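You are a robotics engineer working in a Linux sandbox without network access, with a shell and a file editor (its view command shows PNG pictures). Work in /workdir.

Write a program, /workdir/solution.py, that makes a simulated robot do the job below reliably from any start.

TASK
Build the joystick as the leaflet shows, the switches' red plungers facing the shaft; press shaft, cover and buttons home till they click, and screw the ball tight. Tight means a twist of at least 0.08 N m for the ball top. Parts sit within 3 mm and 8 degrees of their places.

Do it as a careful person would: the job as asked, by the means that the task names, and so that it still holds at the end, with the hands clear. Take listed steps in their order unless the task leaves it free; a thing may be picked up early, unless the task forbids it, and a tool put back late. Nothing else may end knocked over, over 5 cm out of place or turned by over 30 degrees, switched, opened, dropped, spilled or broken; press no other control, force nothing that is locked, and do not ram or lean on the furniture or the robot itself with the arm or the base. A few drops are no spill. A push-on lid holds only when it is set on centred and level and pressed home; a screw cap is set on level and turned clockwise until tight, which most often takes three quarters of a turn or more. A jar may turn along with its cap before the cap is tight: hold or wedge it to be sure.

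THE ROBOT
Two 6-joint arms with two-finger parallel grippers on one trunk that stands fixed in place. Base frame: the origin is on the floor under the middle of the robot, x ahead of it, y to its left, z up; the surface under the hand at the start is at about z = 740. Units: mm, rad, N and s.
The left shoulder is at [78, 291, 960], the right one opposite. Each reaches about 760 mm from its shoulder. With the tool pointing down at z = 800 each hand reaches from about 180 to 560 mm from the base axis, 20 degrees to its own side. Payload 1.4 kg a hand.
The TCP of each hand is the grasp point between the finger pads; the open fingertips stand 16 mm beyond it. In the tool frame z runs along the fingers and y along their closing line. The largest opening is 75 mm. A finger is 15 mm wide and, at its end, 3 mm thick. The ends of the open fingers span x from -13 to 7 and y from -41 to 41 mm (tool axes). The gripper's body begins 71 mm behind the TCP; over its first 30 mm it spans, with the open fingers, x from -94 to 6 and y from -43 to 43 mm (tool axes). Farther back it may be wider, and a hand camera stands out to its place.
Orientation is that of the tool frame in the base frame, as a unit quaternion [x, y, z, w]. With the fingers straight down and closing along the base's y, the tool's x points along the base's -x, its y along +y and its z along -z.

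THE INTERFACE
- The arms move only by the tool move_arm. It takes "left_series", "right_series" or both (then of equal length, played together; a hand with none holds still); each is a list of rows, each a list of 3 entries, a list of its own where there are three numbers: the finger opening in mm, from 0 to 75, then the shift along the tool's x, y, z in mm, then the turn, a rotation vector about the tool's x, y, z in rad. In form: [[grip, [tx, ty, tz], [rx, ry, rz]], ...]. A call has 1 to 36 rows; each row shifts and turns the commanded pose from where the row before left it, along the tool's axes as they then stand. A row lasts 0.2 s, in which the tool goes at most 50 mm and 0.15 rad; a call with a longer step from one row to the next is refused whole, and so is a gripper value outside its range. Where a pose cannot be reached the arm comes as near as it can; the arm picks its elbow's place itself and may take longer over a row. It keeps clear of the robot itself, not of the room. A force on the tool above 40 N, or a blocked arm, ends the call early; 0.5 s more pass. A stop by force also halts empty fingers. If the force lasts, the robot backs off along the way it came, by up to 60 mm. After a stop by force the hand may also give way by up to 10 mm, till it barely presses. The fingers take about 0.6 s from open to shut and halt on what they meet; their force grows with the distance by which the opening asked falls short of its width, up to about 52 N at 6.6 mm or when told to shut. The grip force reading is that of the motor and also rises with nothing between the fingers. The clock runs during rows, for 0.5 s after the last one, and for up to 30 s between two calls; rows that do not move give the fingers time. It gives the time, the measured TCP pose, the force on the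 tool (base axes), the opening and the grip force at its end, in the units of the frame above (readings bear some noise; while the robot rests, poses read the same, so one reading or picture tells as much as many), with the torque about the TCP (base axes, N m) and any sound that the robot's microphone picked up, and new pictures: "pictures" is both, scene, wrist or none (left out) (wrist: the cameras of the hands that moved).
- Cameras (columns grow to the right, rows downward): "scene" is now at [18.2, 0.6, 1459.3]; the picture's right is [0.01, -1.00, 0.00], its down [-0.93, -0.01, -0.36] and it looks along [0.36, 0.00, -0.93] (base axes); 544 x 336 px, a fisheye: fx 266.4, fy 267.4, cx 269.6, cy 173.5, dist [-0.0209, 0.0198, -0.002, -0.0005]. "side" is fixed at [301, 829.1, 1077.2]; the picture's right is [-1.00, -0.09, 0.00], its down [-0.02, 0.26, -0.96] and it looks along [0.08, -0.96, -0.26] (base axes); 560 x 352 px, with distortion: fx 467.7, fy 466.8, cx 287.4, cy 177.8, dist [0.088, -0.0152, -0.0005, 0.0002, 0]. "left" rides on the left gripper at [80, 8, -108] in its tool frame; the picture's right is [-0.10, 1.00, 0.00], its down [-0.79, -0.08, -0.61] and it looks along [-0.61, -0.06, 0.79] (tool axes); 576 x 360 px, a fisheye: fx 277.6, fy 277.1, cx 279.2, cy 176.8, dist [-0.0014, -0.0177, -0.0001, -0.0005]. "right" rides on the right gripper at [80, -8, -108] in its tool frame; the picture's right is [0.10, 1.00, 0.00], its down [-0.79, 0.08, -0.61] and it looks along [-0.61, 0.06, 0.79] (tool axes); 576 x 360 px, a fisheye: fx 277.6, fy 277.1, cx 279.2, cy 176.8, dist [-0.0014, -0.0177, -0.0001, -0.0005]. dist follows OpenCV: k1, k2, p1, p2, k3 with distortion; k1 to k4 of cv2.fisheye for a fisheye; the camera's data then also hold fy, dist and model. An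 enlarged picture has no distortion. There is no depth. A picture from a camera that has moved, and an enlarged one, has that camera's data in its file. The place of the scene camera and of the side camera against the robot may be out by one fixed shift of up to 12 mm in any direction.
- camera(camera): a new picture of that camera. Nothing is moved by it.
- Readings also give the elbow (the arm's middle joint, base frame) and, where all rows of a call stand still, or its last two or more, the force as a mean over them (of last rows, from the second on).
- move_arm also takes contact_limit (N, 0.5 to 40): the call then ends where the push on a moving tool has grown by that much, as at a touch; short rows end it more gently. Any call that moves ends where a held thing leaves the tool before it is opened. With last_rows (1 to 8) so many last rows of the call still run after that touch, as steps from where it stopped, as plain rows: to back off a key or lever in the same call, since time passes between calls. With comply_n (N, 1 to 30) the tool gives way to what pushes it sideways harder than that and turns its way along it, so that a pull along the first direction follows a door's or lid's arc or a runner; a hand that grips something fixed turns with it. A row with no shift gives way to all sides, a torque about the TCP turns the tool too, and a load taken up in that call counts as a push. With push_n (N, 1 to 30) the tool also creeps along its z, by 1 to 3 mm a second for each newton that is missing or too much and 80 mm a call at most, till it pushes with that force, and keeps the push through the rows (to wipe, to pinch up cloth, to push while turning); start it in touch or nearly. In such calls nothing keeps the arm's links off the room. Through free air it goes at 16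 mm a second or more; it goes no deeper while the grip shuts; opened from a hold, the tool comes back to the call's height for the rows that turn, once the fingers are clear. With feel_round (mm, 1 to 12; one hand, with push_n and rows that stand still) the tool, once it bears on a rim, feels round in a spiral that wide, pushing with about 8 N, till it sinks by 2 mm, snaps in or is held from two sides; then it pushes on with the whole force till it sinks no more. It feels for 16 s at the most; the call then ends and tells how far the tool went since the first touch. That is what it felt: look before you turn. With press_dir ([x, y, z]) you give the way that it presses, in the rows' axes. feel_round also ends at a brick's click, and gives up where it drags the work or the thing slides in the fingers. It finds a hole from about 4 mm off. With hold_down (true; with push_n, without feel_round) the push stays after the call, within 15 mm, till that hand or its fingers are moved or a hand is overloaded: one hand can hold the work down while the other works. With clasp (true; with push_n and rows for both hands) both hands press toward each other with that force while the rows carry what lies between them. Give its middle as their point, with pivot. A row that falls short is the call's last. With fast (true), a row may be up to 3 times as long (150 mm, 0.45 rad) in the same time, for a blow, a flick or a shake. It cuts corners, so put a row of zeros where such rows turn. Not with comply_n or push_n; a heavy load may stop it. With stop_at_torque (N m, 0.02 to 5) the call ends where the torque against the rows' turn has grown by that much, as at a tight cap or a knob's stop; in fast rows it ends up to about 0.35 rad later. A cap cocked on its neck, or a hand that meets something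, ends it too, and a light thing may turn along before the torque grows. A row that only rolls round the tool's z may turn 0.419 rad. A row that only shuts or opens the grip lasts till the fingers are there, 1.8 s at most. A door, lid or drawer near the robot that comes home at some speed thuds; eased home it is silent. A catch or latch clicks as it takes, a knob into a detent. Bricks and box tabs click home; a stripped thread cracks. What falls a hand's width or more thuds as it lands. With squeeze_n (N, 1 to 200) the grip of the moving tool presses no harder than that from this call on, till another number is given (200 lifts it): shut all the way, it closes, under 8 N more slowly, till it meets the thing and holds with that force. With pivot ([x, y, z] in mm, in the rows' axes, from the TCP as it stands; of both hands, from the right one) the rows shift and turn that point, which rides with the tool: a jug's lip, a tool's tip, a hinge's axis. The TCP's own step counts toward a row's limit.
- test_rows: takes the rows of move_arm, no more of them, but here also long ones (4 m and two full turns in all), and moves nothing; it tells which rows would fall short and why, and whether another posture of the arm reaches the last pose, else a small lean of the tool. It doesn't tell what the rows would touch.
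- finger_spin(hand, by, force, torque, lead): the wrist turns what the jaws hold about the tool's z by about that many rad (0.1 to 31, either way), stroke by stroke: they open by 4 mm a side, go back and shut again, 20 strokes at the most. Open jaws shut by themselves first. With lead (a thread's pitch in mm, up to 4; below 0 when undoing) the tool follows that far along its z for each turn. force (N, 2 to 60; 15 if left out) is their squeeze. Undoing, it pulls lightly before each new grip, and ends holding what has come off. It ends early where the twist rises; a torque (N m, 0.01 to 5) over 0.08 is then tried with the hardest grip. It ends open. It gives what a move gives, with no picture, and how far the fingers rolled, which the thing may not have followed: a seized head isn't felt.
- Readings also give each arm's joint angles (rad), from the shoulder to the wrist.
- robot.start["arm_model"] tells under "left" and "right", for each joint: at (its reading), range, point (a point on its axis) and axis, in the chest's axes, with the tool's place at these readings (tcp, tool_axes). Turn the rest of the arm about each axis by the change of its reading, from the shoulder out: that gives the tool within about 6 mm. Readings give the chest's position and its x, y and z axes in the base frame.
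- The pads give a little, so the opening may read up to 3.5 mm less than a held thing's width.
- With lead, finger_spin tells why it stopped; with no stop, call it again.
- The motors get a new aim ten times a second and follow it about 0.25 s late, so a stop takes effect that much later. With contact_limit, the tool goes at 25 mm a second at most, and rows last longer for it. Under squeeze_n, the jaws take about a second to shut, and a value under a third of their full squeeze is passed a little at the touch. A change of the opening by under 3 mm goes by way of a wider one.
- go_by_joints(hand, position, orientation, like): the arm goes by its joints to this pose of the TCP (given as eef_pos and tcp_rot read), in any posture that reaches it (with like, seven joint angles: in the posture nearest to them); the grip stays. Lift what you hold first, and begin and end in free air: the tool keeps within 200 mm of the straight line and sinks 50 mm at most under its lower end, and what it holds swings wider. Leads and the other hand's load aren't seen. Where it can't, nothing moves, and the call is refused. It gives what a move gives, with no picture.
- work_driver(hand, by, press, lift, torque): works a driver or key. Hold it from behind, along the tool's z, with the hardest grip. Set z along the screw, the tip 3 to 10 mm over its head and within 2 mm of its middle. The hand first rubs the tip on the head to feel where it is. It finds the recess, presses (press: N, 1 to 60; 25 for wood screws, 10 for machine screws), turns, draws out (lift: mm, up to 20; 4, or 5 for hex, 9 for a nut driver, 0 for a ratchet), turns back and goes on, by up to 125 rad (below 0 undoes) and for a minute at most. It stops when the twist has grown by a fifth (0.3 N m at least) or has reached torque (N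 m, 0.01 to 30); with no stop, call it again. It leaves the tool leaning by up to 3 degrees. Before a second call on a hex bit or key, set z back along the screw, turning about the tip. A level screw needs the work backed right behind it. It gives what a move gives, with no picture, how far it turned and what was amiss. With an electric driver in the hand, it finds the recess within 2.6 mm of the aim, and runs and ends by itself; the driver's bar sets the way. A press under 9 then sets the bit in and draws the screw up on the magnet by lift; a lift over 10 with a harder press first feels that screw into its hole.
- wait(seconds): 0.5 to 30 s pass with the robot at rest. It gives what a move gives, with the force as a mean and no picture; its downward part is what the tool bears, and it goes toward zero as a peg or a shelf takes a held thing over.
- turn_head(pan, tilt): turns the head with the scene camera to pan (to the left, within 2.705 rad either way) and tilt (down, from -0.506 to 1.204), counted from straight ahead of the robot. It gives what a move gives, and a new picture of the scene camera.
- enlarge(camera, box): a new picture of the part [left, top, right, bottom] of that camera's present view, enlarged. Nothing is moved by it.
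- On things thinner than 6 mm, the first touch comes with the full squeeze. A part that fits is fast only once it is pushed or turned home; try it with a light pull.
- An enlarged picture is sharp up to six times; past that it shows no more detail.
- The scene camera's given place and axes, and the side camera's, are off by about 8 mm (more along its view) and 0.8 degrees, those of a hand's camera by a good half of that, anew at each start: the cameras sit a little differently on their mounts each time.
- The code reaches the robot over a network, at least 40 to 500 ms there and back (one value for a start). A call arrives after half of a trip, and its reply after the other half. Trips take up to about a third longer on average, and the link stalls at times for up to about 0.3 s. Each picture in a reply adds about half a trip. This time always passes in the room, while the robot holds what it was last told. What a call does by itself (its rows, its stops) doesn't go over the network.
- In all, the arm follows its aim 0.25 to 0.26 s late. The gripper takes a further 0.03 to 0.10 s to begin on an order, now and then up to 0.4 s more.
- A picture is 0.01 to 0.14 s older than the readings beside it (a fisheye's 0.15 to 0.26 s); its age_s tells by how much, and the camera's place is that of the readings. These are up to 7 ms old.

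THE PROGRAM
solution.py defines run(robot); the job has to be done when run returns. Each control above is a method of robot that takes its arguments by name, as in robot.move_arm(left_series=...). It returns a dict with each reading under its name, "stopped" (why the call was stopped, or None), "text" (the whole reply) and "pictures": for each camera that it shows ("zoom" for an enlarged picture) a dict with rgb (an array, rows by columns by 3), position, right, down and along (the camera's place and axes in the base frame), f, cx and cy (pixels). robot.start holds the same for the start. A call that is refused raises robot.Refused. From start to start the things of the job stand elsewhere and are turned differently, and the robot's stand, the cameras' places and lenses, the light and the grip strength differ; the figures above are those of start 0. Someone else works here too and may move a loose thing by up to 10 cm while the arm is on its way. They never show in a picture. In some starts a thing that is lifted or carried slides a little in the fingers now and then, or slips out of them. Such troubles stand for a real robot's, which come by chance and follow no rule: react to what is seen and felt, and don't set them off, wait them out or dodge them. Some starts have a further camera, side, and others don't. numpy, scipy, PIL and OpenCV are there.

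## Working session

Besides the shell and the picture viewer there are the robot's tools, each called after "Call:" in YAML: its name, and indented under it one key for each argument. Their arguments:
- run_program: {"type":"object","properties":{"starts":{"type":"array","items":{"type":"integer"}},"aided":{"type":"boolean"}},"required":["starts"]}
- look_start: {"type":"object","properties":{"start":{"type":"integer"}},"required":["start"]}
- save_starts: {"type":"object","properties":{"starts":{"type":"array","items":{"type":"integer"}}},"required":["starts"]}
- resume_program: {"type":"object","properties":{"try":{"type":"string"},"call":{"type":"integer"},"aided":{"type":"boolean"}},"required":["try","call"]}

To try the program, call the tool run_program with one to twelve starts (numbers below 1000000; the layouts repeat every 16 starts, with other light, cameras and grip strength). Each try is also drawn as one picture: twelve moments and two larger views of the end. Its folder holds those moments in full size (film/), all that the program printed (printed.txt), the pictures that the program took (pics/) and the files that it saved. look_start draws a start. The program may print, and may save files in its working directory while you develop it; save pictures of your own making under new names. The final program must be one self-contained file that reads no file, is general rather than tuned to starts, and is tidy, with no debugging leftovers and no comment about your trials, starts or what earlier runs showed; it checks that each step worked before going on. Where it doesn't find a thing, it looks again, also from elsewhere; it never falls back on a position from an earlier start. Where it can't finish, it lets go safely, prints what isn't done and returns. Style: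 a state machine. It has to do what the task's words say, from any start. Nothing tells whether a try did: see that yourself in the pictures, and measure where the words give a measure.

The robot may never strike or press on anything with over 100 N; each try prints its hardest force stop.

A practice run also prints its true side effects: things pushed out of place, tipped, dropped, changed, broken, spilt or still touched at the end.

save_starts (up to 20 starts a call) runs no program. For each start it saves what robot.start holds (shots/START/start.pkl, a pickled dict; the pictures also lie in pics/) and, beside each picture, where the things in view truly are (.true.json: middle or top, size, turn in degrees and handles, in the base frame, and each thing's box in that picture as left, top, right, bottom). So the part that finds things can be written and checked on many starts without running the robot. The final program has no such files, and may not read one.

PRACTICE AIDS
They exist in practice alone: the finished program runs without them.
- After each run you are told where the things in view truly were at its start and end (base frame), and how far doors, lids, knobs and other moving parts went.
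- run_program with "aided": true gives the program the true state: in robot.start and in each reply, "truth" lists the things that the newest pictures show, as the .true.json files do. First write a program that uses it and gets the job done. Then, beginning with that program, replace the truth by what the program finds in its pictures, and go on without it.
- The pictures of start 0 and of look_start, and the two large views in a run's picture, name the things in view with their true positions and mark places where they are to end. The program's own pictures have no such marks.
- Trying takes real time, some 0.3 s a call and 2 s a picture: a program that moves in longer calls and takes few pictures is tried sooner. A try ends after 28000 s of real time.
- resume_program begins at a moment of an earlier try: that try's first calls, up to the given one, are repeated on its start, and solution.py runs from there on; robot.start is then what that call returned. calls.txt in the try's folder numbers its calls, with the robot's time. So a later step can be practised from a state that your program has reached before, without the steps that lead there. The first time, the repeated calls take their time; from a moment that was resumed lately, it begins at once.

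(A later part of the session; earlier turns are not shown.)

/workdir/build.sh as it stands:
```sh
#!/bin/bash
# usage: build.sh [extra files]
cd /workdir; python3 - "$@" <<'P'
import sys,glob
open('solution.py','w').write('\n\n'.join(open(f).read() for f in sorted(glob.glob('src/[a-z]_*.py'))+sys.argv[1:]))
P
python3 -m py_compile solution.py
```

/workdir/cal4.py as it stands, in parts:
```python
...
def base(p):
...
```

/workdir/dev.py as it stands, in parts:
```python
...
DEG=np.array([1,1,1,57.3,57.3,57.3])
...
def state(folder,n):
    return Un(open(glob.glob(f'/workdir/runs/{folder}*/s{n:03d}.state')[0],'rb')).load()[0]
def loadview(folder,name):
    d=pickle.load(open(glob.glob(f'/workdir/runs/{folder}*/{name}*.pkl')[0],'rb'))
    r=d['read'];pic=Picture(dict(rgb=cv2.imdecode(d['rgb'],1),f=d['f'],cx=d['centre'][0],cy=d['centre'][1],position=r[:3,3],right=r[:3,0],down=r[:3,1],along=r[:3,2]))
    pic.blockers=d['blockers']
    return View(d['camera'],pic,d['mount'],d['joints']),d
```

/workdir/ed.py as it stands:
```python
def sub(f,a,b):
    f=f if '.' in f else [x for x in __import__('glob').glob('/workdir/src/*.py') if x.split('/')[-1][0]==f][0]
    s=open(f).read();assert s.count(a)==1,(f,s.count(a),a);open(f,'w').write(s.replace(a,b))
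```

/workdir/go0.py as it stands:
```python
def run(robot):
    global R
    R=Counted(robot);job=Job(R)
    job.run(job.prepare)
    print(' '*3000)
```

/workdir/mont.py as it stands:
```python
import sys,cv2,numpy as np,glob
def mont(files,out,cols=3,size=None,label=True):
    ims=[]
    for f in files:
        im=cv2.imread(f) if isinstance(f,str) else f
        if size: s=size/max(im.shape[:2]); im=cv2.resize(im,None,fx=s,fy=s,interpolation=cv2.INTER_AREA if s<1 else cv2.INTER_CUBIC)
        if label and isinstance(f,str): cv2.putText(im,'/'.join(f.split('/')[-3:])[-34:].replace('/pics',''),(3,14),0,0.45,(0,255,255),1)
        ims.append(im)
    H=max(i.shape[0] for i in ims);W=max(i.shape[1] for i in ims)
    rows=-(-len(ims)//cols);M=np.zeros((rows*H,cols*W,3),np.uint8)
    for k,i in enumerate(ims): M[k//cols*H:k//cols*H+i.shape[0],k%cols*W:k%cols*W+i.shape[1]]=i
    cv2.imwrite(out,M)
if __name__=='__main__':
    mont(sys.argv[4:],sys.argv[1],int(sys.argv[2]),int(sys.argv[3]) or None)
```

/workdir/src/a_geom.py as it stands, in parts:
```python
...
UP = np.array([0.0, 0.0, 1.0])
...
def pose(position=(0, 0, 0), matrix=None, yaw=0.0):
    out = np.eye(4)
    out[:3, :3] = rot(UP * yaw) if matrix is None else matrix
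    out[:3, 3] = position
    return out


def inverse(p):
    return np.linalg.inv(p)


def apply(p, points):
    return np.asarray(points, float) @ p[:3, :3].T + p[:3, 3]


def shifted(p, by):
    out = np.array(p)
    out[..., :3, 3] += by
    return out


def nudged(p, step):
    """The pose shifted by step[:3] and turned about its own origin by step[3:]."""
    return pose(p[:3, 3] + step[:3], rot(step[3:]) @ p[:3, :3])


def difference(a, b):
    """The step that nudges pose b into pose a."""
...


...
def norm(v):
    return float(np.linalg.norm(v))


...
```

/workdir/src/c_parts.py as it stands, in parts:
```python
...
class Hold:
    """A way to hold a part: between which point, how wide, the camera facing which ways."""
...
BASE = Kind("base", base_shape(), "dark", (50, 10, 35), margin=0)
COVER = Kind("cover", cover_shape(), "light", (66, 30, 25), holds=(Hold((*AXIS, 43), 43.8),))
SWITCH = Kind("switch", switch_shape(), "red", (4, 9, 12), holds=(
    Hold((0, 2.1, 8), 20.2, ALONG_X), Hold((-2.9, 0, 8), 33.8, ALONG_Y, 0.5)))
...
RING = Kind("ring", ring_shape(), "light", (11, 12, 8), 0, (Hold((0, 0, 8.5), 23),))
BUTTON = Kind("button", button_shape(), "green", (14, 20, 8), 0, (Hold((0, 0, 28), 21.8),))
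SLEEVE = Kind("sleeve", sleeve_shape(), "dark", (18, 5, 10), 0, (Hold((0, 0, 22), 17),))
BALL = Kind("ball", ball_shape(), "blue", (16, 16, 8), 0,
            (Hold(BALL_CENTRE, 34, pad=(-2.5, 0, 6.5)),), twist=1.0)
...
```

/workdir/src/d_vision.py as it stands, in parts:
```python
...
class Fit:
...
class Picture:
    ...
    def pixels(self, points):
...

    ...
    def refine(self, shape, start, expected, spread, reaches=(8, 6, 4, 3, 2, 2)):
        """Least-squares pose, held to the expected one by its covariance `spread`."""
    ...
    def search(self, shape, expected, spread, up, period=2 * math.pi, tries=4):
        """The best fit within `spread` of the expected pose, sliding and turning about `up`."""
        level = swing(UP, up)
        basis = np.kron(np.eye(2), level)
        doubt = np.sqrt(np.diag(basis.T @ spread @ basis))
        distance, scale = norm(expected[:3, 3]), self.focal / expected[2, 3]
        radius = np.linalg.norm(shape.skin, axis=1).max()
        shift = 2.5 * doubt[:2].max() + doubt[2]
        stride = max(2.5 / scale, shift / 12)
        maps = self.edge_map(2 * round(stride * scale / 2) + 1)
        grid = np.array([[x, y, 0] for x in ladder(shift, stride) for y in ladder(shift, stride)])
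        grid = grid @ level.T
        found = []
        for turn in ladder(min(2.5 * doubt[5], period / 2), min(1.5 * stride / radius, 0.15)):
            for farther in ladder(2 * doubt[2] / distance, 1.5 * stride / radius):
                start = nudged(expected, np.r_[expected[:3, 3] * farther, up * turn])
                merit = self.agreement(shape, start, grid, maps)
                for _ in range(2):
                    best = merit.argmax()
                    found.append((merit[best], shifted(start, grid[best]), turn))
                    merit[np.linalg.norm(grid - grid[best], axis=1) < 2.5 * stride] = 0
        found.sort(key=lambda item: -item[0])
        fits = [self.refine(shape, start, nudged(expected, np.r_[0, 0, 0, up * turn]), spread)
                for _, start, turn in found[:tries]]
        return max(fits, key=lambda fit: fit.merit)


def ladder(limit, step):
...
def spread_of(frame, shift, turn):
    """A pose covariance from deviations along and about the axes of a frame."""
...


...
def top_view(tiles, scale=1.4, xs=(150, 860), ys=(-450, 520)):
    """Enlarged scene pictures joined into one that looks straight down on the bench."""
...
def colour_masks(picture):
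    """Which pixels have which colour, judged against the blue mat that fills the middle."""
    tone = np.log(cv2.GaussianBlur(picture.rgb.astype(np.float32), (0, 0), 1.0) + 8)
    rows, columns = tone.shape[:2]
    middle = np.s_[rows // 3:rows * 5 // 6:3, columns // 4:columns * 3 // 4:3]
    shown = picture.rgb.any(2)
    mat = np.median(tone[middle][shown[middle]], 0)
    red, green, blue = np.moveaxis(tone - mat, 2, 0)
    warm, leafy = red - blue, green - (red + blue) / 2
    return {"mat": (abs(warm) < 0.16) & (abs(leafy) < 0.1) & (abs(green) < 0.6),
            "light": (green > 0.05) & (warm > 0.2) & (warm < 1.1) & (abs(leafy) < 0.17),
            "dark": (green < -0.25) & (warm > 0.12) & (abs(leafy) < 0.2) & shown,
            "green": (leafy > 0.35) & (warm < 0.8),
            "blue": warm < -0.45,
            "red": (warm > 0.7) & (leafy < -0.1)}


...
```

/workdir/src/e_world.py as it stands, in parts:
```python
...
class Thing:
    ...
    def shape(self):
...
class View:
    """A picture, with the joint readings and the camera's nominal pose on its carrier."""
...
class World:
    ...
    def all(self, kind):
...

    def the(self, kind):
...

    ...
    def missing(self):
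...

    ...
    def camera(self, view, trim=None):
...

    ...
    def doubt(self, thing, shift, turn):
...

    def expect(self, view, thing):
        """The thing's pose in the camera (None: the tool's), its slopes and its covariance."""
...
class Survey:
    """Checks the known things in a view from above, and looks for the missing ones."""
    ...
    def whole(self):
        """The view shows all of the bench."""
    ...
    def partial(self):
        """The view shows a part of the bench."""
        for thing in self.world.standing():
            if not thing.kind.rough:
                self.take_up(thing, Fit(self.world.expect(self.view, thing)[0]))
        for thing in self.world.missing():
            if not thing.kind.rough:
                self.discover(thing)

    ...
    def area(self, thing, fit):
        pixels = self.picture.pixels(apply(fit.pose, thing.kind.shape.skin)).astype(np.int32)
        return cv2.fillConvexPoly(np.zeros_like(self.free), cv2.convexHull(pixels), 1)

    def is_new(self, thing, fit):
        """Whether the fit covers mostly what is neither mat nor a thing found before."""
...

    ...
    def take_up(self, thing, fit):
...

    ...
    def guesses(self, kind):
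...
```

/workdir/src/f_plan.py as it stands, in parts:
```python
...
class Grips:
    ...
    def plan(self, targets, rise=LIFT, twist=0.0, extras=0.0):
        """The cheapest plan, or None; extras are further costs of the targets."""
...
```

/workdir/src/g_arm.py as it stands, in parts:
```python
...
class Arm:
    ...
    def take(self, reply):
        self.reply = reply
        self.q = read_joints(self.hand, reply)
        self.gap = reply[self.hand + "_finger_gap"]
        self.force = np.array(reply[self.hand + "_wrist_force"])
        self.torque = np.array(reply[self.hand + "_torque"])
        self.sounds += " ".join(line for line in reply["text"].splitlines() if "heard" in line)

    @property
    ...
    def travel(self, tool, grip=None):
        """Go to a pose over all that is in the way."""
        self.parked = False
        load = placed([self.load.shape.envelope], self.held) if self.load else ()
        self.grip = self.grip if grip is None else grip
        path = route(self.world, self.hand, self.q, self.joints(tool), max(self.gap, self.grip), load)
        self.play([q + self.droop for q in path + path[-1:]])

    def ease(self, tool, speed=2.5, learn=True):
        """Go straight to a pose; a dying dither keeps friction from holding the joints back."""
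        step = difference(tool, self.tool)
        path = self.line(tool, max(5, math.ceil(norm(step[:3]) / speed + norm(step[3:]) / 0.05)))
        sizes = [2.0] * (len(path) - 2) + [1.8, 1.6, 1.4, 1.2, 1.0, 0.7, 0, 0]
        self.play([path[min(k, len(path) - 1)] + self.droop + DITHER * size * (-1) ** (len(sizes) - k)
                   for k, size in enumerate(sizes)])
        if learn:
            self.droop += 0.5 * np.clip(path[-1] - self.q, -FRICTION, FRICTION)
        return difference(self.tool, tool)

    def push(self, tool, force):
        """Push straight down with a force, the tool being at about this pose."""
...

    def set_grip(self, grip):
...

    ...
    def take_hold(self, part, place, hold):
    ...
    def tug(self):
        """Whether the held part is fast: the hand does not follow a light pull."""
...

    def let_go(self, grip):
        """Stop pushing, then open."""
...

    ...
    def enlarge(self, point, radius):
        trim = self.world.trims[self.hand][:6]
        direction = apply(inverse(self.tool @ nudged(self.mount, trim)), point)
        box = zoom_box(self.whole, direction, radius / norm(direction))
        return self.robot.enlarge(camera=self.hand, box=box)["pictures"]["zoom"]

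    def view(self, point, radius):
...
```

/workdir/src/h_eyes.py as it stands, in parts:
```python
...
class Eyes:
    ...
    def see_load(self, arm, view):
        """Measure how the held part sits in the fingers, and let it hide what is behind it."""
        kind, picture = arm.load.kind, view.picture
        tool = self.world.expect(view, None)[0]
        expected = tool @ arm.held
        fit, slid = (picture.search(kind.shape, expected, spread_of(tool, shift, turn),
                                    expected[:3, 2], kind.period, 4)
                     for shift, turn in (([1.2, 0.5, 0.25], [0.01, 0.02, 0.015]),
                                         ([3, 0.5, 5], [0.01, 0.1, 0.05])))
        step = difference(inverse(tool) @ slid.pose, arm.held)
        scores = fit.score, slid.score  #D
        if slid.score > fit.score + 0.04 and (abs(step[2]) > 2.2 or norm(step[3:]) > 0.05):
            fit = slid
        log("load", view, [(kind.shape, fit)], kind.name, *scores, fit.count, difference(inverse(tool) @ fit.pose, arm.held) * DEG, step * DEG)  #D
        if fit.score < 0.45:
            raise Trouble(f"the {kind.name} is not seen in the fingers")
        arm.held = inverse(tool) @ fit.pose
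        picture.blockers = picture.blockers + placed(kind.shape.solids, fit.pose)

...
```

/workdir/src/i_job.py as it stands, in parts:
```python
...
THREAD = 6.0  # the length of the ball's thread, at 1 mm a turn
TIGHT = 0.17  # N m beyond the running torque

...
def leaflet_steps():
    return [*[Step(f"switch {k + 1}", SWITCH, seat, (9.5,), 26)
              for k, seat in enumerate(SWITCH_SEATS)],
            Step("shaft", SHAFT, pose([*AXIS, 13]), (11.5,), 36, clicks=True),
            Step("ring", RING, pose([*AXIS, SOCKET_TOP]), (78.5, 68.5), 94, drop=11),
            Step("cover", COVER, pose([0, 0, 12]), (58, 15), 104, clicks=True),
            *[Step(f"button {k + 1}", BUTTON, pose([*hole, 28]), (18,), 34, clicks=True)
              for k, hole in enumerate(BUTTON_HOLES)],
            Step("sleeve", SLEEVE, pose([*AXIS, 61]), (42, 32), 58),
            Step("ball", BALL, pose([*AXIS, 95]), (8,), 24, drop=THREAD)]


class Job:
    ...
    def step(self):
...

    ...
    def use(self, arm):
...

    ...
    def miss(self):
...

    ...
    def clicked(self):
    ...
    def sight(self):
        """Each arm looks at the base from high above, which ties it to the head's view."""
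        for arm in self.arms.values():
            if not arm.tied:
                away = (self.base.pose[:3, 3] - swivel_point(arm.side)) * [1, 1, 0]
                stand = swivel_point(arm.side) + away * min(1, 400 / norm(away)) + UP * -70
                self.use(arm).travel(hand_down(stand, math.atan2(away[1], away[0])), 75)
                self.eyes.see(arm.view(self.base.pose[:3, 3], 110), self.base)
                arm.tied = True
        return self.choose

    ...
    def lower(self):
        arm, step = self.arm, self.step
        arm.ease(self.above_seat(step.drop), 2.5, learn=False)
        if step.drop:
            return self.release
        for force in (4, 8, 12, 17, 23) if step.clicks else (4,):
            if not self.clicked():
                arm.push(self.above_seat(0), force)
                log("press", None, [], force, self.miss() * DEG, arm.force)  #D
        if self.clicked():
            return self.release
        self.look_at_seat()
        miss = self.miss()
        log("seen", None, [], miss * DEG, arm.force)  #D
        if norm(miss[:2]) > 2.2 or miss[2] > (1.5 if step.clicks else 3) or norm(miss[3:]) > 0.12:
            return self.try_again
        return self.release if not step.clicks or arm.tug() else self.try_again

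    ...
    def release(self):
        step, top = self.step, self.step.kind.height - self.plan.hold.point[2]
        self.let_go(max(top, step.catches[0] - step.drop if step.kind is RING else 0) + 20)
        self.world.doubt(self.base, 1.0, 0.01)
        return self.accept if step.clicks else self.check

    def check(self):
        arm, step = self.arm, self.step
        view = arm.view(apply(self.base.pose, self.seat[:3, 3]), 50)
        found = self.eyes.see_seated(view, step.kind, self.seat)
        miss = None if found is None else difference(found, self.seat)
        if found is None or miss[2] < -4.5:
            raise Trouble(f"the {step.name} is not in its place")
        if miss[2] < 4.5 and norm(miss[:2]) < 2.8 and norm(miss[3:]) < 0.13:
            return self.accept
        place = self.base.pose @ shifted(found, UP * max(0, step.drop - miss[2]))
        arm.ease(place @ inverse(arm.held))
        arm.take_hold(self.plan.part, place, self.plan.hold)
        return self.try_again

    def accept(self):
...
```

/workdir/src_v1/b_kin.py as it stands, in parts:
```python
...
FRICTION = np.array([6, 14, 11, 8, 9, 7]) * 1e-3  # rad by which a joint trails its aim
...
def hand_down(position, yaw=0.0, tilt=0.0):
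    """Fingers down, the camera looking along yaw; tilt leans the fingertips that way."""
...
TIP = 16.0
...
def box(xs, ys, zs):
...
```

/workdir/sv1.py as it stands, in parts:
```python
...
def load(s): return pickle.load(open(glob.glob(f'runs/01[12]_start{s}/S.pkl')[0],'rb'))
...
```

View /workdir/pics/m2.png

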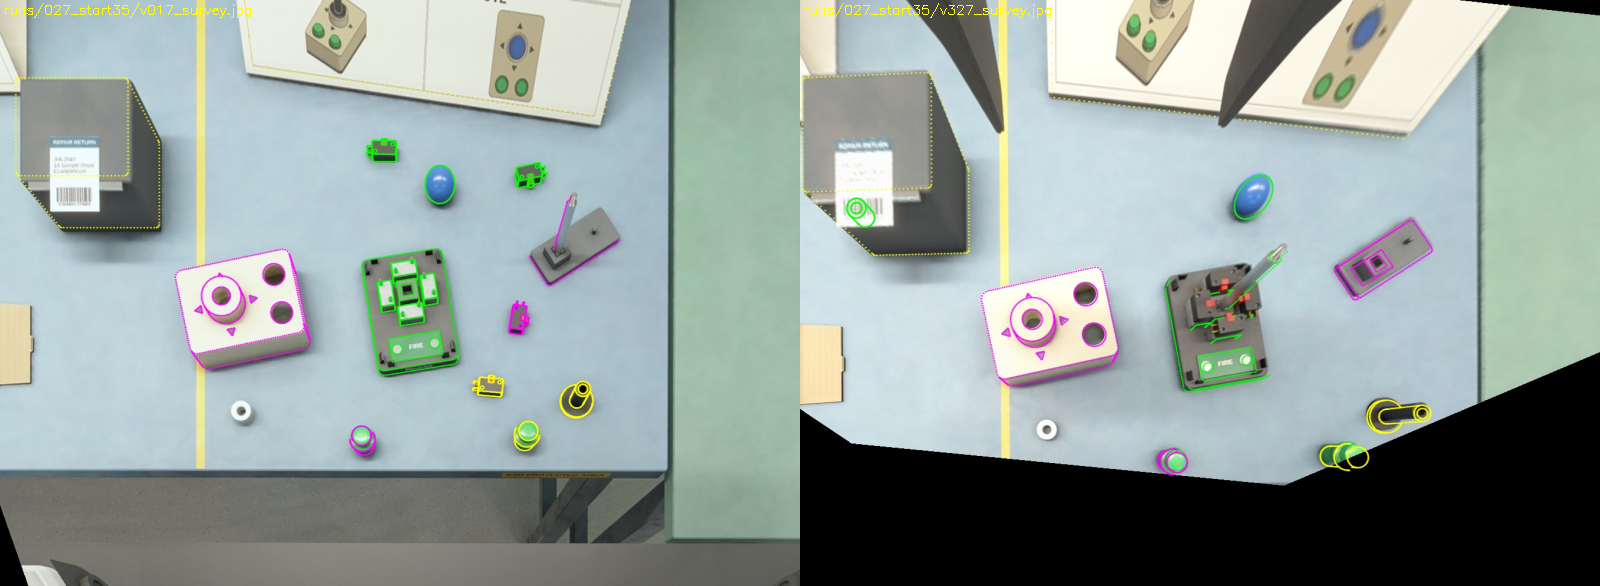

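```bash
cd /workdir && cat sv1.py | head -50; ls runs | tr '\n' ' '; ls runs/027_start35/pics | head -30 | tr '\n' ' '
```

```text
from dev import *
def load(s): return pickle.load(open(glob.glob(f'runs/01[12]_start{s}/S.pkl')[0],'rb'))
def top_view(tiles,scale=1.5,near=150,far=850,half=480):
    eye=np.mean([t['position'] for t in tiles],0)
    y,x=np.meshgrid(half-np.arange(2*half*scale)/scale,far-np.arange((far-near)*scale)/scale)
    P=np.stack([x,y,np.full_like(x,TABLE)],-1);rgb=np.zeros(P.shape,np.uint8);best=np.zeros(x.shape)
    for t in tiles:
        c=apply(inverse(camera_pose(t)),P);px=c[...,:2]/c[...,2:]*t['f']+[t['cx'],t['cy']]
        depth=np.minimum(px,np.array(t['rgb'].shape[1::-1])-1-px).min(-1);m=depth>best
        rgb[m]=sample(np.ascontiguousarray(t['rgb']),px)[m];best=np.maximum(best,depth)
    return rgb
if __name__=='__main__':
    mont([top_view(load(s)['tiles'],0.7)[...,::-1] for s in range(16,32)],'pics/m2.png',4,480)
    d=load(16);print([ (t['f'],t['rgb'].shape) for t in d['tiles']]);print([t for t in d['truth'] if t['name'] in('leaflet','label feeder')])
002_start3 003_start3 004_start0 005_start0 006_start0 007_start0 008_start5 009_start5 010_start15 010_start16 011_start16 011_start17 011_start18 011_start19 011_start20 011_start21 011_start22 011_start23 012_start24 012_start25 012_start26 012_start27 012_start28 012_start29 012_start30 012_start31 013_start24 014_start40 015_start40 016_start0 017_start0 018_start0 019_start0 020_start0 021_start0 022_start0 023_start0 024_start0 025_start0 026_start0 027_start33 027_start35 027_start37 027_start44 028_start44 000_left.json 000_left.png 000_right.json 000_right.png 000_scene.json 000_scene.png 000_side.json 000_side.png 003_zoom.json 003_zoom.png 006_zoom.json 006_zoom.png 009_zoom.json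 009_zoom.png 011_zoom.json 011_zoom.png 012_scene.json 012_scene.png 013_zoom.json 013_zoom.png 014_zoom.json 014_zoom.png 015_zoom.json 015_zoom.png 016_zoom.json 016_zoom.png 017_zoom.json 017_zoom.png 018_zoom.json 018_zoom.png 
```

```bash
cd /workdir && cat > sv5.py <<'E'
from dev import *
def tiles_of(folder,k=0):
    "the six head tiles of the k-th survey of a run"
    fs=sorted(glob.glob(f'runs/{folder}*/pics/*.json'),key=lambda f:int(os.path.basename(f).split('_')[0]))
    idx=[i for i,f in enumerate(fs) if f.endswith('_scene.json') and i+6<len(fs) and all(g.endswith('zoom.json') for g in fs[i+1:i+7])]
    out=[]
    for f in fs[idx[k]+1:idx[k]+7]:
        d=json.load(open(f));d['rgb']=cv2.imread(f[:-4]+'png')[...,::-1];out.append(d)
    return out
def survey(tiles,w=None):
    w=w or World();p=top_view(tiles);v=View('scene',p,p.read);s=Survey(w,v);s.whole();return w,v,s
if __name__=='__main__':
    w,v,s=survey(tiles_of(sys.argv[1]))
    print([t.kind.name for t in w.missing()])
    gs=s.guesses(RING);print([g[:2,3] for g in gs])
    cam=w.camera(v)
    for g in gs:
        e=inverse(cam)@g;fit=v.picture.search(RING.shape,e,spread_of(e,[3.2,3.2,3],[.012,.012,.01]),cam[2,:3],0,8);print(fit.score,fit.count,s.is_new(w.the(RING),fit))
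    m=np.dstack([s.masks['light'],s.masks['mat'],s.free]).astype(np.uint8)*255
    cv2.imwrite('pics/m2.png',np.hstack([m[500:900,200:700],v.picture.rgb[500:900,200:700,::-1].clip(0,255).astype(np.uint8)]))
E
python3 sv5.py 027_start35
```

```text
['ring']
[array([464.71, 480.11]), array([731.71, 493.51]), array([391.69, 480.22]), array([781.84, 483.76]), array([819.85, 226.42]), array([752.58, 218.2 ])]
0.2247191011235955 178 True
0.3543307086614173 127 True
0.1807909604519774 177 True
0.3595505617977528 178 True
0.2127659574468085 94 False
0.21468926553672316 177 False
```

View /workdir/pics/m2.png

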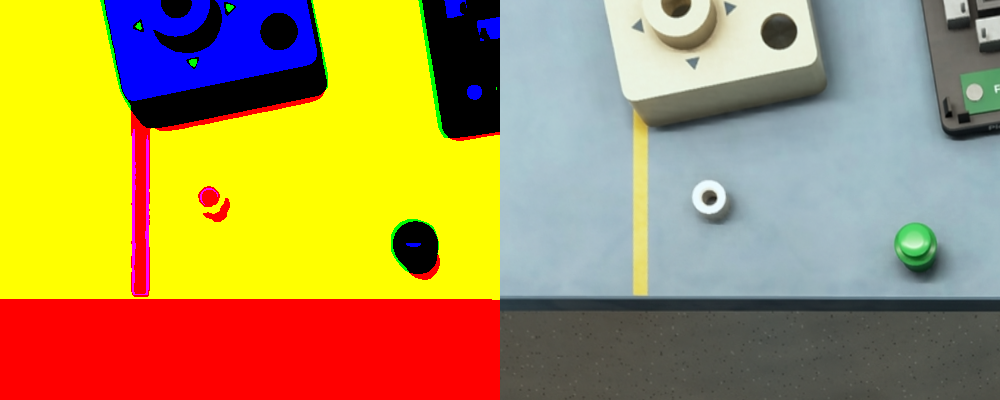

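```bash
cd /workdir && sed -n 100,178p runs/027_start35/printed.txt | grep "hover\|peck\|press\|seen\|Trouble\|   T" | cut -c1-200; python3 mont.py pics/m2.png 3 520 runs/027_start35/v136_load.jpg runs/027_start35/v151_load.jpg runs/027_start35/v175_load.jpg
```

```text
128 hover [-6.5  0.5 16.4 -0.7 -1.8  6.5] [  0.7   9.5 -13.3   5.6  -1.5   0.2]
130 hover [ 0.6  0.1 12.1  0.8  0.2  2.1] [  0.5   7.2 -11.7   5.5   0.4  -1.4]
132 peck [ 2.7  1.5  9.1  0.1 -0.5 -0.1] [3.  2.6 3.7]
134 hover [-0.8 -1.4  9.  -0.3  0.2 -0.3] [ 0.   0.4 -7.4  2.2  0.8  0.9]
136 hover [-0.3 -0.7 11.3 -0.4  0.2  0.1] [ 0.5 -4.3 -4.5  0.6  1.  -1.1]
138 peck [-0.7  0.8  4.1 -0.1  0.1 -0. ] [-1.  -0.6  0. ]
140 press 4 [ 0.4 -0.3  2.3 -0.3 -0.   0.2] [3.7 3.4 3.7]
141 seen [ 0.7  0.3  3.3 -0.2 -0.2  0.4] [3.7 3.4 3.7]
144 hover [-0.2  2.  17.3  0.4  0.1  0. ] [-0.2 -5.8 -0.3 -4.5 -0.4  0.6]
146 hover [-0.  -0.8 15.5  0.1 -0.2 -0.3] [ 0.1 -2.4 -5.1 -1.8 -0.4  1. ]
148 peck [ 0.8 -1.   3.7 -0.1  0.3  0.1] [3.8 2.8 0. ]
150 press 4 [ 0.1 -0.2  2.2 -0.2  0.   0.3] [-3.4 -3.2  3.4]
151 seen [ 0.8 -0.1  3.3 -0.1 -0.1  0.3] [-3.4 -3.2  3.4]
154 hover [-1.1  0.4 14.4  0.1 -0.  -0. ] [-1.  -1.8 -7.9 -2.2  0.6  2.4]
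156 peck [ 1.1  2.4  8.6  0.2 -0.2  0.2] [-2.3 -2.   1.6]
158 hover [-1.   0.6 12.8 -0.1 -0.1  0.2] [-1.  -3.  -9.3 -0.2  0.8  1.1]
160 peck [-0.8  0.8  4.9  0.   0.  -0. ] [ 0.2 -0.5  1. ]
162 press 4 [-0.5  1.3  2.4  0.  -0.   0.4] [0.8 1.1 2.4]
163 seen [0.6 0.3 3.4 0.2 0.  0.1] [0.8 1.1 2.4]
166 hover [-0.8  0.5 13.5  0.1  0.1  0. ] [-1.4 -5.6 -5.3 -1.7 -0.2  1.5]
168 peck [-1.1 -1.5  8.7 -0.2 -0.  -0. ] [1.9 2.4 2.3]
170 hover [ 0.4  0.5 16.7 -0.2 -0.2  0.2] [-0.9 -4.8 -3.6 -2.8  1.2  0.1]
172 peck [-0.3 -0.5  4.3  0.3 -0.1 -0.1] [ 3.6  3.2 -0.4]
174 press 4 [-0.2  0.1  2.  -0.1 -0.   0.2] [-1.8 -2.1  3.6]
175 seen [ 0.8  0.4  3.3  0.5 -0.2  1. ] [-1.8 -2.1  3.6]
178 hover [ 0.8  0.2 18.3 -0.3 -0.3 -1.4] [-0.  -0.8 -5.8 -1.4  1.   0.6]
Trouble in insert: the switch 3 does not go in
```

View /workdir/pics/m2.png

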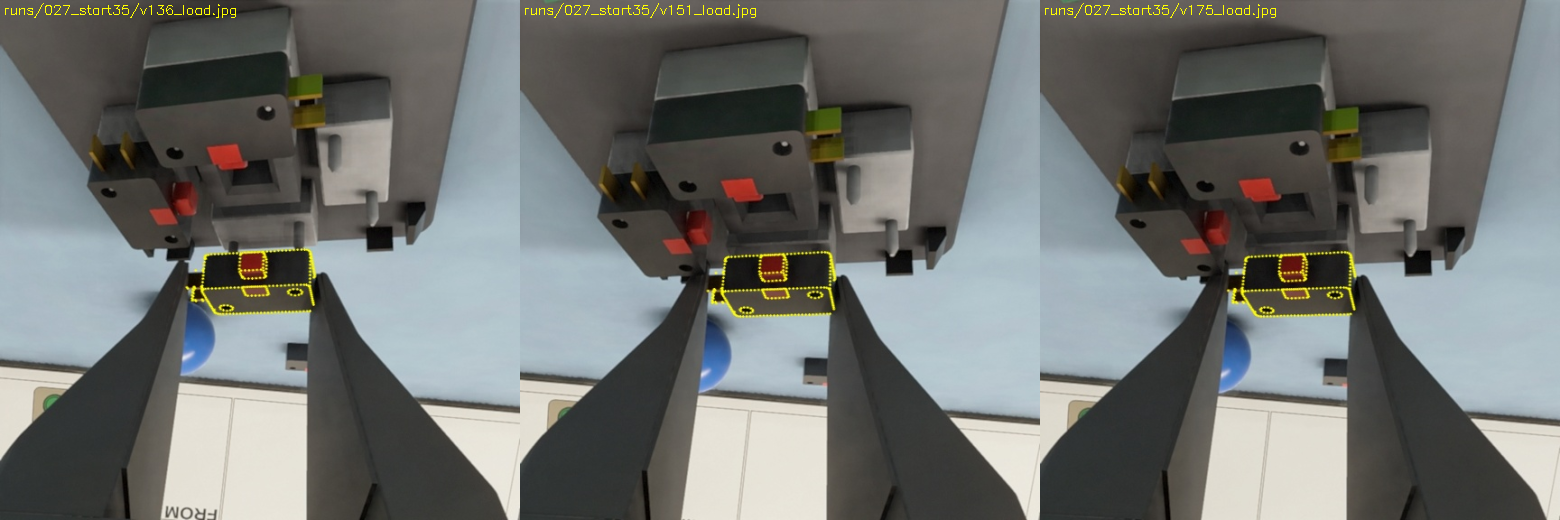

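```bash
cd /workdir && grep -h " seated \| seen \| grip " runs/027_start*/printed.txt runs/02[23]_start0/printed.txt | grep -v grip | cut -c1-100 | awk '{printf "%s | ", $0; if(NR%2==0) print ""}'; echo; for s in 33 37; do grep -h " down \| plan " runs/027_start$s/printed.txt | awk '/plan/{printf "\n%s %s:", $3,$6=="left"||$6=="right"?$6:$5} /down/{sub(/.*down/,""); gsub(/ +/," "); printf "%s", $0}' | cut -c1-250; done
```

```text
 47 seen [ 0.1  0.2  0.7 -0.1  0.1  0.1] [0.6 0.2 3.2] |  51 seated switch 0.91 298 [ 0.3  0.   1.   0.3 -0.1  0.3] | 
 69 seen [ 0.8 -0.4 -0.1 -0.4  0.1 -0. ] [ 1.9 -1.4  2.2] |  73 seated switch 0.92 278 [ 0.2  0.1  1.6  0.3  1.  -0.3] | 
103 seen [-0.7 -0.5  1.5 -0.7 -0.4 -0.7] [3.4 5.3 3.4] | 107 seated switch 0.88 255 [-0.3  0.4  0.9  0.1 -0.3  0.7] | 
Trouble in set_down: the switch is not seen in the fingers | Trouble in set_down: the switch is not seen in the fingers | 
Trouble in set_down: the switch is not seen in the fingers | Trouble in set_down: the switch is not seen in the fingers | 
Trouble in set_down: the switch is not seen in the fingers | Trouble in set_down: the switch is not seen in the fingers | 
Trouble in set_down: the switch is not seen in the fingers | Trouble in give_up: the switch is not seen in the fingers | 
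 59 seen [-0.1  0.   0.5 -0.5  0.2  0. ] [ 0.3 -0.1  2.7] |  63 seated switch 0.77 327 [ 0.2  0.1  0.9  1.4 -0.4  0.7] | 
 82 seen [-0.6 -0.4  0.7 -0.4  1.1 -1. ] [-7.1 -3.6  3.5] |  86 seated switch 0.87 323 [ 0.2 -0.6  1.1 -0.9 -0.6 -0.5] | 
Trouble in set_down: the switch is not seen in the fingers | 141 seen [ 0.7  0.3  3.3 -0.2 -0.2  0.4] [3.7 3.4 3.7] | 
151 seen [ 0.8 -0.1  3.3 -0.1 -0.1  0.3] [-3.4 -3.2  3.4] | 163 seen [0.6 0.3 3.4 0.2 0.  0.1] [0.8 1.1 2.4] | 
175 seen [ 0.8  0.4  3.3  0.5 -0.2  1. ] [-1.8 -2.1  3.6] | 237 seen [-0.5 -0.   1.   0.1  0.2 -0.1] [-1.2  0.7  3.7] | 
241 seated switch 0.93 257 [-0.3 -0.1  1.7  0.1  0.  -0. ] | 274 seen [-0.2 -0.2  0.5 -0.3 -0.3 -1.2] [-7.4  3.8  3.3] | 
278 seated switch 0.88 243 [ 0.   0.1 -0.1  0.5 -0.8 -0.3] |  52 seen [-0.3  0.5 -0.2 -0.1  0.1 -0.8] [-3.8 -2.7  2.6] | 
 56 seated switch 0.83 303 [-0.2 -0.2  0.5 -0.4  0.2 -1.2] |  76 seen [ 0.6  0.1  0.3  0.2 -0.1  0.4] [0.4 0.3 3.5] | 
 80 seated switch 0.85 312 [ 0.6  0.1  1.3  0.3 -0.1  0.5] |  97 seen [-0.1  0.2 -0.1  0.2  0.7 -0.6] [-0.1 -0.7  5. ] | 
101 seated switch 0.89 313 [ 0.6  0.6  1.3  1.   0.7 -0. ] | 119 seen [ 1.1  0.2 -0.1  0.3  0.1 -0.3] [3.2 2.6 3.3] | 
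123 seated switch 0.87 254 [-0.4  0.6 -0.6  0.8  0.6  0.1] | 170 seated ring 0.95 147 [ 0.4 -0.4  1.7  0.5  0.  -0. ] | 
123 seen [-0.4 -0.2  0.8 -0.6  0.3 -1.6] [-0.2 -0.5  4.6] | 147 seen [-0.3 -0.2  2.  -0.  -0.3 -0.7] [2.9 1.7 3.5] | 
154 seen [ 1.5 -0.   1.7 -0.2  0.4 -1.6] [4.4 2.9 2.4] | 174 seen [ 0.4 -0.3 17.9 -0.7  0.6  0. ] [0.  1.2 1.1] | 
199 seen [ 0.6  0.6 -1.4  0.2  0.2 -0. ] [-1.6  2.2  3.9] | 201 seen [ 0.5  0.3 -1.1  0.2  0.2 -0.2] [ 2.2 -2.6  2.2] | 
224 seen [-0.1 -0.3 -1.1  0.3  0.5  0.1] [-1.8  1.4  2.6] | 226 seen [-0.2 -0.3 -1.1  0.4  0.8  0.2] [ 0.6 -2.4  1.4] | 
249 seen [ 0.1 -0.4 -1.9  0.2  0.6 -0. ] [-1.5  0.6  2.7] | 251 seen [ 0.1 -0.3 -1.9  0.3  0.7 -0.1] [-1.2  1.5  1. ] | 
274 seen [-0.3  0.5 -0.  -0.2  0.3  0. ] [-0.3  1.4  3.9] | 

switch left: [-2. -0.2 -1.2 0.1 0.2 -0.1] [ 0.3 1.7 -3.3 0.9 -0.8 -0.7] [-1.2 -0.3 -2.1 0.2 0.3 0.1] [ 1.2 -1.3 -2. -0.2 -1.8 -2.2] [-0.9 0.7 -0. -0.1 0.1 -0.1] [ 0.7 0.5 -5.8 1. -0.8 -0.6]
switch left: [ 1.9 -1.3 3.2 -0.5 -0.3 -0. ] [-1.4 3.5 0.2 0.3 0.8 1. ] [-0.3 1.6 -0.5 0.2 0.1 -0.2] [-2.1 4.5 -3. 0.5 0.2 3.1] [-0.3 0.7 -1.6 0.1 0.2 -0.1] [-2.5 2.3 -2. -0.5 0.8 4.1]
switch right: [-0.5 -0. 0.6 -0.1 0.1 -0.1] [ 1.8 0.5 1.3 -4.3 0.8 -0.5]
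switch left: [-0.1 -0.8 2.3 -0.1 -0.2 -0.1] [ 0.3 4.9 -0.6 -1. -1.2 1.2] [ 0.9 -0.1 -0.2 0.1 0.2 -0. ] [-0.9 2.5 2.9 -3.6 -0.9 2.7]

switch right: [-0.1 0.7 0.9 0.2 -0.1 -0. ] [ 0.3 2.6 -0.7 -1.1 -0.4 -0.6]
switch right: [-0.1 0.8 -0.1 0. 0.3 0.2] [-0.7 -2. 3.2 -0.6 -1.7 -1.1]
switch right: [ 0.3 0.3 2.3 0.2 -0.1 -0.1] [-0. 4.8 -2.6 1.3 -3.1 -0.7] [-1. 0.7 -0.6 -0.2 0. 0.2] [-1.6 5.3 -5.2 2.6 -1.9 -1. ]
switch right: [ 0.5 -0.9 1.6 0.2 -0.2 -0.1] [ -0.4 11.6 -11.1 6.7 -2.8 0. ] [ 0.8 -0.1 -1.9 -0.1 -0. -0.1] [-0.3 7.6 -7.2 6.3 -1.7 0.6] [-0.2 -1. -2. -0.3 0.2 0. ] [ 0.2 4.2 -4.7 4.3 -0.9 0.1]
shaft right: [ 0.3 -0.6 2. 0. -0.1 0. ] [-0.7 4.3 -5.9 2.5 -0.7 1.8] [-0.2 -0.5 -0.2 0.1 0.1 -0.2] [ 0.2 4.1 -6. 2.1 -1.4 2.7]
ring right: [-0.2 0.7 0.3 -0. 0.1 0. ] [-3.5 -2.2 2.9 -2.1 -1.8 6.3]
cover left: [-0.1 -0. 1.6 0. -0.2 -0.1] [ 0.9 6.4 -4.8 2.2 -1.9 0.4] [-0.2 -0.9 -1.4 0. 0. 0. ] [ 1.9 4.3 -3.9 3.2 -2.1 -0.9] [-0.2 0.5 -1.3 0.3 0.2 0. ] [ 1.9 1.7 -1.8 1.2 -3.2 -1.2]
button right: [ 0. -0.1 1.5 0.1 -0.3 0.3] [ 0.1 4. -1. -0.2 0.5 0.4] [ 0.1 0.1 -0.7 -0.1 0. -0.2] [ 0.2 2.4 0.4 -0.7 0.6 1.8]
button right: [-0.5 -0.5 -0.2 -0.1 -0.1 0.1] [-0.1 4.7 -1.2 -1.8 0.7 0.9]
button left: [-1.3 0.3 0.4 0.2 0.3 0. ] [-1.2 2.5 -0.1 -2.4 -0.8 -1.1] [-1.1 0.8 -1.1 0.2 0.2 -0.2] [-0.8 1.3 -1.1 -2.6 -0.5 0.5]
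```

```bash
cd /workdir && cat > t2.py <<'E'
from ed import sub
sub('g','for q in path + path[-1:]])','for q in path + path[-1:] * 5])')
sub('g','''        """Go to a pose over all that is in the way."""''','''        """Go to a pose over all that is in the way, and stay till the arm has come to rest."""''')
sub('g','''            self.droop += 0.5 * np.clip(path[-1] - self.q, -FRICTION, FRICTION)
''','''            self.droop = np.clip(self.droop + 0.4 * (path[-1] - self.q), -FRICTION / 2, FRICTION / 2)
''')
sub('g','''        self.sounds += " ".join(line for line in reply["text"].splitlines() if "heard" in line)
''','''        self.listen(reply)

    def listen(self, reply):
        self.sounds += " ".join(line for line in reply["text"].splitlines() if "heard" in line)
''')
sub('g','''        return self.robot.enlarge(camera=self.hand, box=box)["pictures"]["zoom"]
''','''        reply = self.robot.enlarge(camera=self.hand, box=box)
        self.listen(reply)
        return reply["pictures"]["zoom"]
''')
sub('d','''        return max(fits, key=lambda fit: fit.merit)

''','''        best = max(fits, key=lambda fit: fit.merit)
        for _ in range(4):
            near = nudged(expected, np.r_[0, 0, 0, up * (difference(best.pose, expected)[3:] @ up)])
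            again = self.refine(shape, best.pose, near, spread)
            if again.merit < best.merit + 0.01:
                break
            best = again
        return best

''')
sub('d','''    warm, leafy = red - blue, green - (red + blue) / 2
    return {"mat": (abs(warm) < 0.16) & (abs(leafy) < 0.1) & (abs(green) < 0.6),
            "light": (green > 0.05) & (warm > 0.2) & (warm < 1.1) & (abs(leafy) < 0.17),
''','''    warm, leafy = red - blue, green - (red + blue) / 2
    level = (tone[..., 1] * 40).clip(0, 255).astype(np.uint8)
    glare = (green > 0.1) & (level - cv2.medianBlur(level, 61).astype(int) > 6)
    return {"mat": (abs(warm) < 0.16) & (abs(leafy) < 0.1) & (abs(green) < 0.6) & ~glare,
            "light": ((green > 0.05) & (warm > 0.2) | glare) & (warm < 1.1) & (abs(leafy) < 0.17),
''')
sub('e','''            if not thing.kind.rough:
                self.take_up(thing, Fit(self.world.expect(self.view, thing)[0]))
''','''            self.take_up(thing, Fit(self.world.expect(self.view, thing)[0]))
''')
sub('e','''        pixels = self.picture.pixels(apply(fit.pose, thing.kind.shape.skin)).astype(np.int32)
        return cv2.fillConvexPoly(np.zeros_like(self.free), cv2.convexHull(pixels), 1)
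''','''        pixels = self.picture.pixels(apply(fit.pose, thing.kind.shape.skin)).clip(-9000, 9000)
        return cv2.fillConvexPoly(np.zeros_like(self.free), cv2.convexHull(np.int32(pixels)), 1)
''')
sub('h','''        log("load", view''','''        if fit.score < 0.65 and kind.period:
            spread = spread_of(tool, [3, 1, 3], [0.01] * 3) + spread_of(expected, [0] * 3, [0, 0, 0.3])
            askew = picture.search(kind.shape, expected, spread, expected[:3, 2], kind.period, 8)
            fit = askew if askew.score > fit.score + 0.1 else fit
        log("load", view''')
sub('h','kind.name, *scores, fit.count','kind.name, *scores, fit.score, fit.count')
sub('c','(Hold((0, 0, 28), 21.8),))','(Hold((0, 0, 21.2), 29),))')
sub('i','''BUTTON, pose([*hole, 28]), (18,), 34, clicks=True)''','''BUTTON, pose([*hole, 28]), (18,), 34, drop=5, clicks=True)''')
sub('i','''                self.use(arm).travel(hand_down(stand, math.atan2(away[1], away[0])), 75)
''','''                tilt = np.clip((norm(away) - 450) / 400, 0, 0.5)
                self.use(arm).travel(hand_down(stand, math.atan2(away[1], away[0]), tilt), 75)
''')
sub('i','miss[2] > (1.5 if step.clicks else 3) or','miss[2] > (1.5 if step.clicks else 5.5) or')
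sub('i','''        return self.accept if step.clicks else self.check

''','''        if step.kind is BUTTON:
            return self.press_home
        return self.accept if step.clicks else self.check

    def press_home(self):
        """Press on the top of the part with the shut fingers, harder and harder till it clicks."""
        arm = self.arm
        arm.set_grip(1)
        tips = apply(arm.tool, box((-5.5, 5.3), [0], [TIP]))
        top = apply(self.goal, UP * (self.step.kind.height + np.ptp(tips[:, 2]) / 2))
        touch = shifted(arm.tool, top - tips.mean(0))
        arm.ease(shifted(touch, UP * 7), 3.5)
        for force in FORCES:
            if not self.clicked():
                arm.push(touch, force)
                log("press", None, [], force, difference(arm.tool, touch) * DEG, arm.force)  #D
        arm.ease(shifted(touch, UP * 22), 5, learn=False)
        arm.set_grip(self.plan.hold.width + 14)
        self.world.doubt(self.base, 1.0, 0.01)
        return self.accept if self.clicked() else self.check

''')
sub('i','for force in (4, 8, 12, 17, 23) if step.clicks else (4,):','for force in FORCES if step.clicks else FORCES[:1]:')
sub('i','TIGHT = 0.17','FORCES = (4, 8, 12, 17, 23)  # N, tried in turn on a part that has to click\nTIGHT = 0.17')
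sub('i','''        if miss[2] < 4.5 and norm(miss[:2]) < 2.8 and norm(miss[3:]) < 0.13:
            return self.accept
        place = self.base.pose @ shifted(found, UP * max(0, step.drop - miss[2]))
        arm.ease(place @ inverse(arm.held))
        arm.take_hold(self.plan.part, place, self.plan.hold)
        return self.try_again
''','''        home = (miss[2] < (3 if step.kind is SWITCH else 4.5) and norm(miss[:2]) < 2.8
                and norm(miss[3:]) < 0.13)
        if home and not step.clicks:
            return self.accept
        place = self.base.pose @ found
        arm.ease(shifted(place, UP * max(0, step.drop - miss[2] - 2)) @ inverse(arm.held))
        arm.take_hold(self.plan.part, place, self.plan.hold)
        if home and arm.tug():
            self.let_go(30)
            return self.accept
        return self.try_again
''')
E
python3 t2.py; cat > sv6.py <<'E'
from sv5 import *
import re
def load(s): return pickle.load(open(glob.glob(f'runs/01[12]_start{s}/S.pkl')[0],'rb'))
NAMES={'micro switch':SWITCH,'actuator ring':RING,'dust sleeve':SLEEVE,'joystick cover':COVER,'fire button':BUTTON,'ball top':BALL,'joystick base':BASE}
def check(w,truth,tag):
    b=[t for t in truth if t['name']=='joystick base'][0];off=w.the(BASE).pose[:2,3]-b['centre'][:2];bad=[]
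    for t in truth:
        if t['name'] in NAMES:
            d=min([norm(x.pose[:2,3]-off-t['centre'][:2]) for x in w.all(NAMES[t['name']]) if x.pose is not None] or [999])
            if d>12: bad.append((t['name'],round(d)))
    print(tag,[t.kind.name for t in w.missing()],bad,flush=True)
if __name__=='__main__':
  for a in sys.argv[1:]:
    if a.isdigit(): d=load(a);tiles=d['tiles'];truth=d['truth']
    else: tiles=tiles_of(a);truth=load(16+int(a.split('start')[1])%16)['truth']
    check(survey(tiles)[0],truth,a)
E
export OMP_NUM_THREADS=1 OPENBLAS_NUM_THREADS=1; (python3 sv6.py 027_start35 027_start33 027_start37 027_start44 16 17 18 19 20 21 > /tmp/a.txt 2>&1 &  python3 sv6.py 22 23 24 25 26 27 28 29 30 31 > /tmp/b.txt 2>&1; wait); cat /tmp/a.txt /tmp/b.txt
cat > an9.py <<'E'
from dev import *
def log(tag,v,i,*a): print(tag,*a)
for F,s,n in (('027_start33',117,'v119_load'),('027_start35',94,'v096_load')):
    j=state(F,s);v,d=loadview(F,n);t=time.time()
    j.eyes.see_load(j.arm,v);print(time.time()-t)
E
python3 an9.py
```

```text
027_start35 [] []
027_start33 [] []
027_start37 [] []
027_start44 [] []
16 [] []
17 [] []
18 [] []
19 [] []
20 [] []
21 [] []
22 [] []
23 [] []
24 [] []
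25 [] []
26 [] []
27 [] []
28 [] []
29 [] []
30 [] []
31 [] []
1.3129773139953613
1.0938327312469482
```

```bash
cd /workdir && cat > an9.py <<'E'
import dev
from dev import *
dev.log=lambda tag,v,i,*a: print(tag,*a)
for F,s,n in (('027_start33',117,'v119_load'),('027_start35',94,'v096_load')):
    j=state(F,s);v,d=loadview(F,n);t=time.time()
    j.eyes.see_load(j.arm,v);print(time.time()-t)
E
export OMP_NUM_THREADS=1 OPENBLAS_NUM_THREADS=1; python3 an9.py; grep -n "press_home\|FORCES\|glare" src/*.py | cut -c1-140
```

```text
load switch 0.3277591973244147 0.3903345724907063 0.888 250 [ 0.48  0.5  -1.24 -3.22  0.06 16.69] [-1.36  0.71  0.05 -0.76  0.18  6.28]
1.5008716583251953
load switch 0.44370860927152317 0.3985239852398524 0.9080882352941176 272 [  0.12  -0.75  -0.41  -7.94  -0.   -13.32] [-0.99 -1.72  1.3  -0.21 -0.07 -0.92]
1.5419871807098389
src/d_vision.py:226:    glare = (green > 0.1) & (level - cv2.medianBlur(level, 61).astype(int) > 6)
src/d_vision.py:227:    return {"mat": (abs(warm) < 0.16) & (abs(leafy) < 0.1) & (abs(green) < 0.6) & ~glare,
src/d_vision.py:228:            "light": ((green > 0.05) & (warm > 0.2) | glare) & (warm < 1.1) & (abs(leafy) < 0.17),
src/i_job.py:7:FORCES = (4, 8, 12, 17, 23)  # N, tried in turn on a part that has to click
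src/i_job.py:277:        for force in FORCES if step.clicks else FORCES[:1]:
src/i_job.py:301:            return self.press_home
src/i_job.py:304:    def press_home(self):
src/i_job.py:312:        for force in FORCES:
```

```bash
cd /workdir && ./build.sh hooks.py go0.py && cat > rep.sh <<'E'
#!/bin/bash
# usage: rep.sh 029
for d in /workdir/runs/$1_start*; do echo "## $(basename $d) $(grep '^==' $d/printed.txt | tail -1)"; grep -n "Trouble\|Not done\|is built\|Error\|Traceback\| ! " $d/printed.txt | grep -v "heard: snap$" | cut -c1-170; done
E
chmod +x rep.sh
```

```text
(no output)
```

Call:
run_program:
  starts: [48,49,53,60]
  aided: true

```text
start 48: the simulator could not run this start; take another

start 49: the simulator could not run this start; take another

start 53: the simulator could not run this start; take another

start 60: the simulator could not run this start; take another
```

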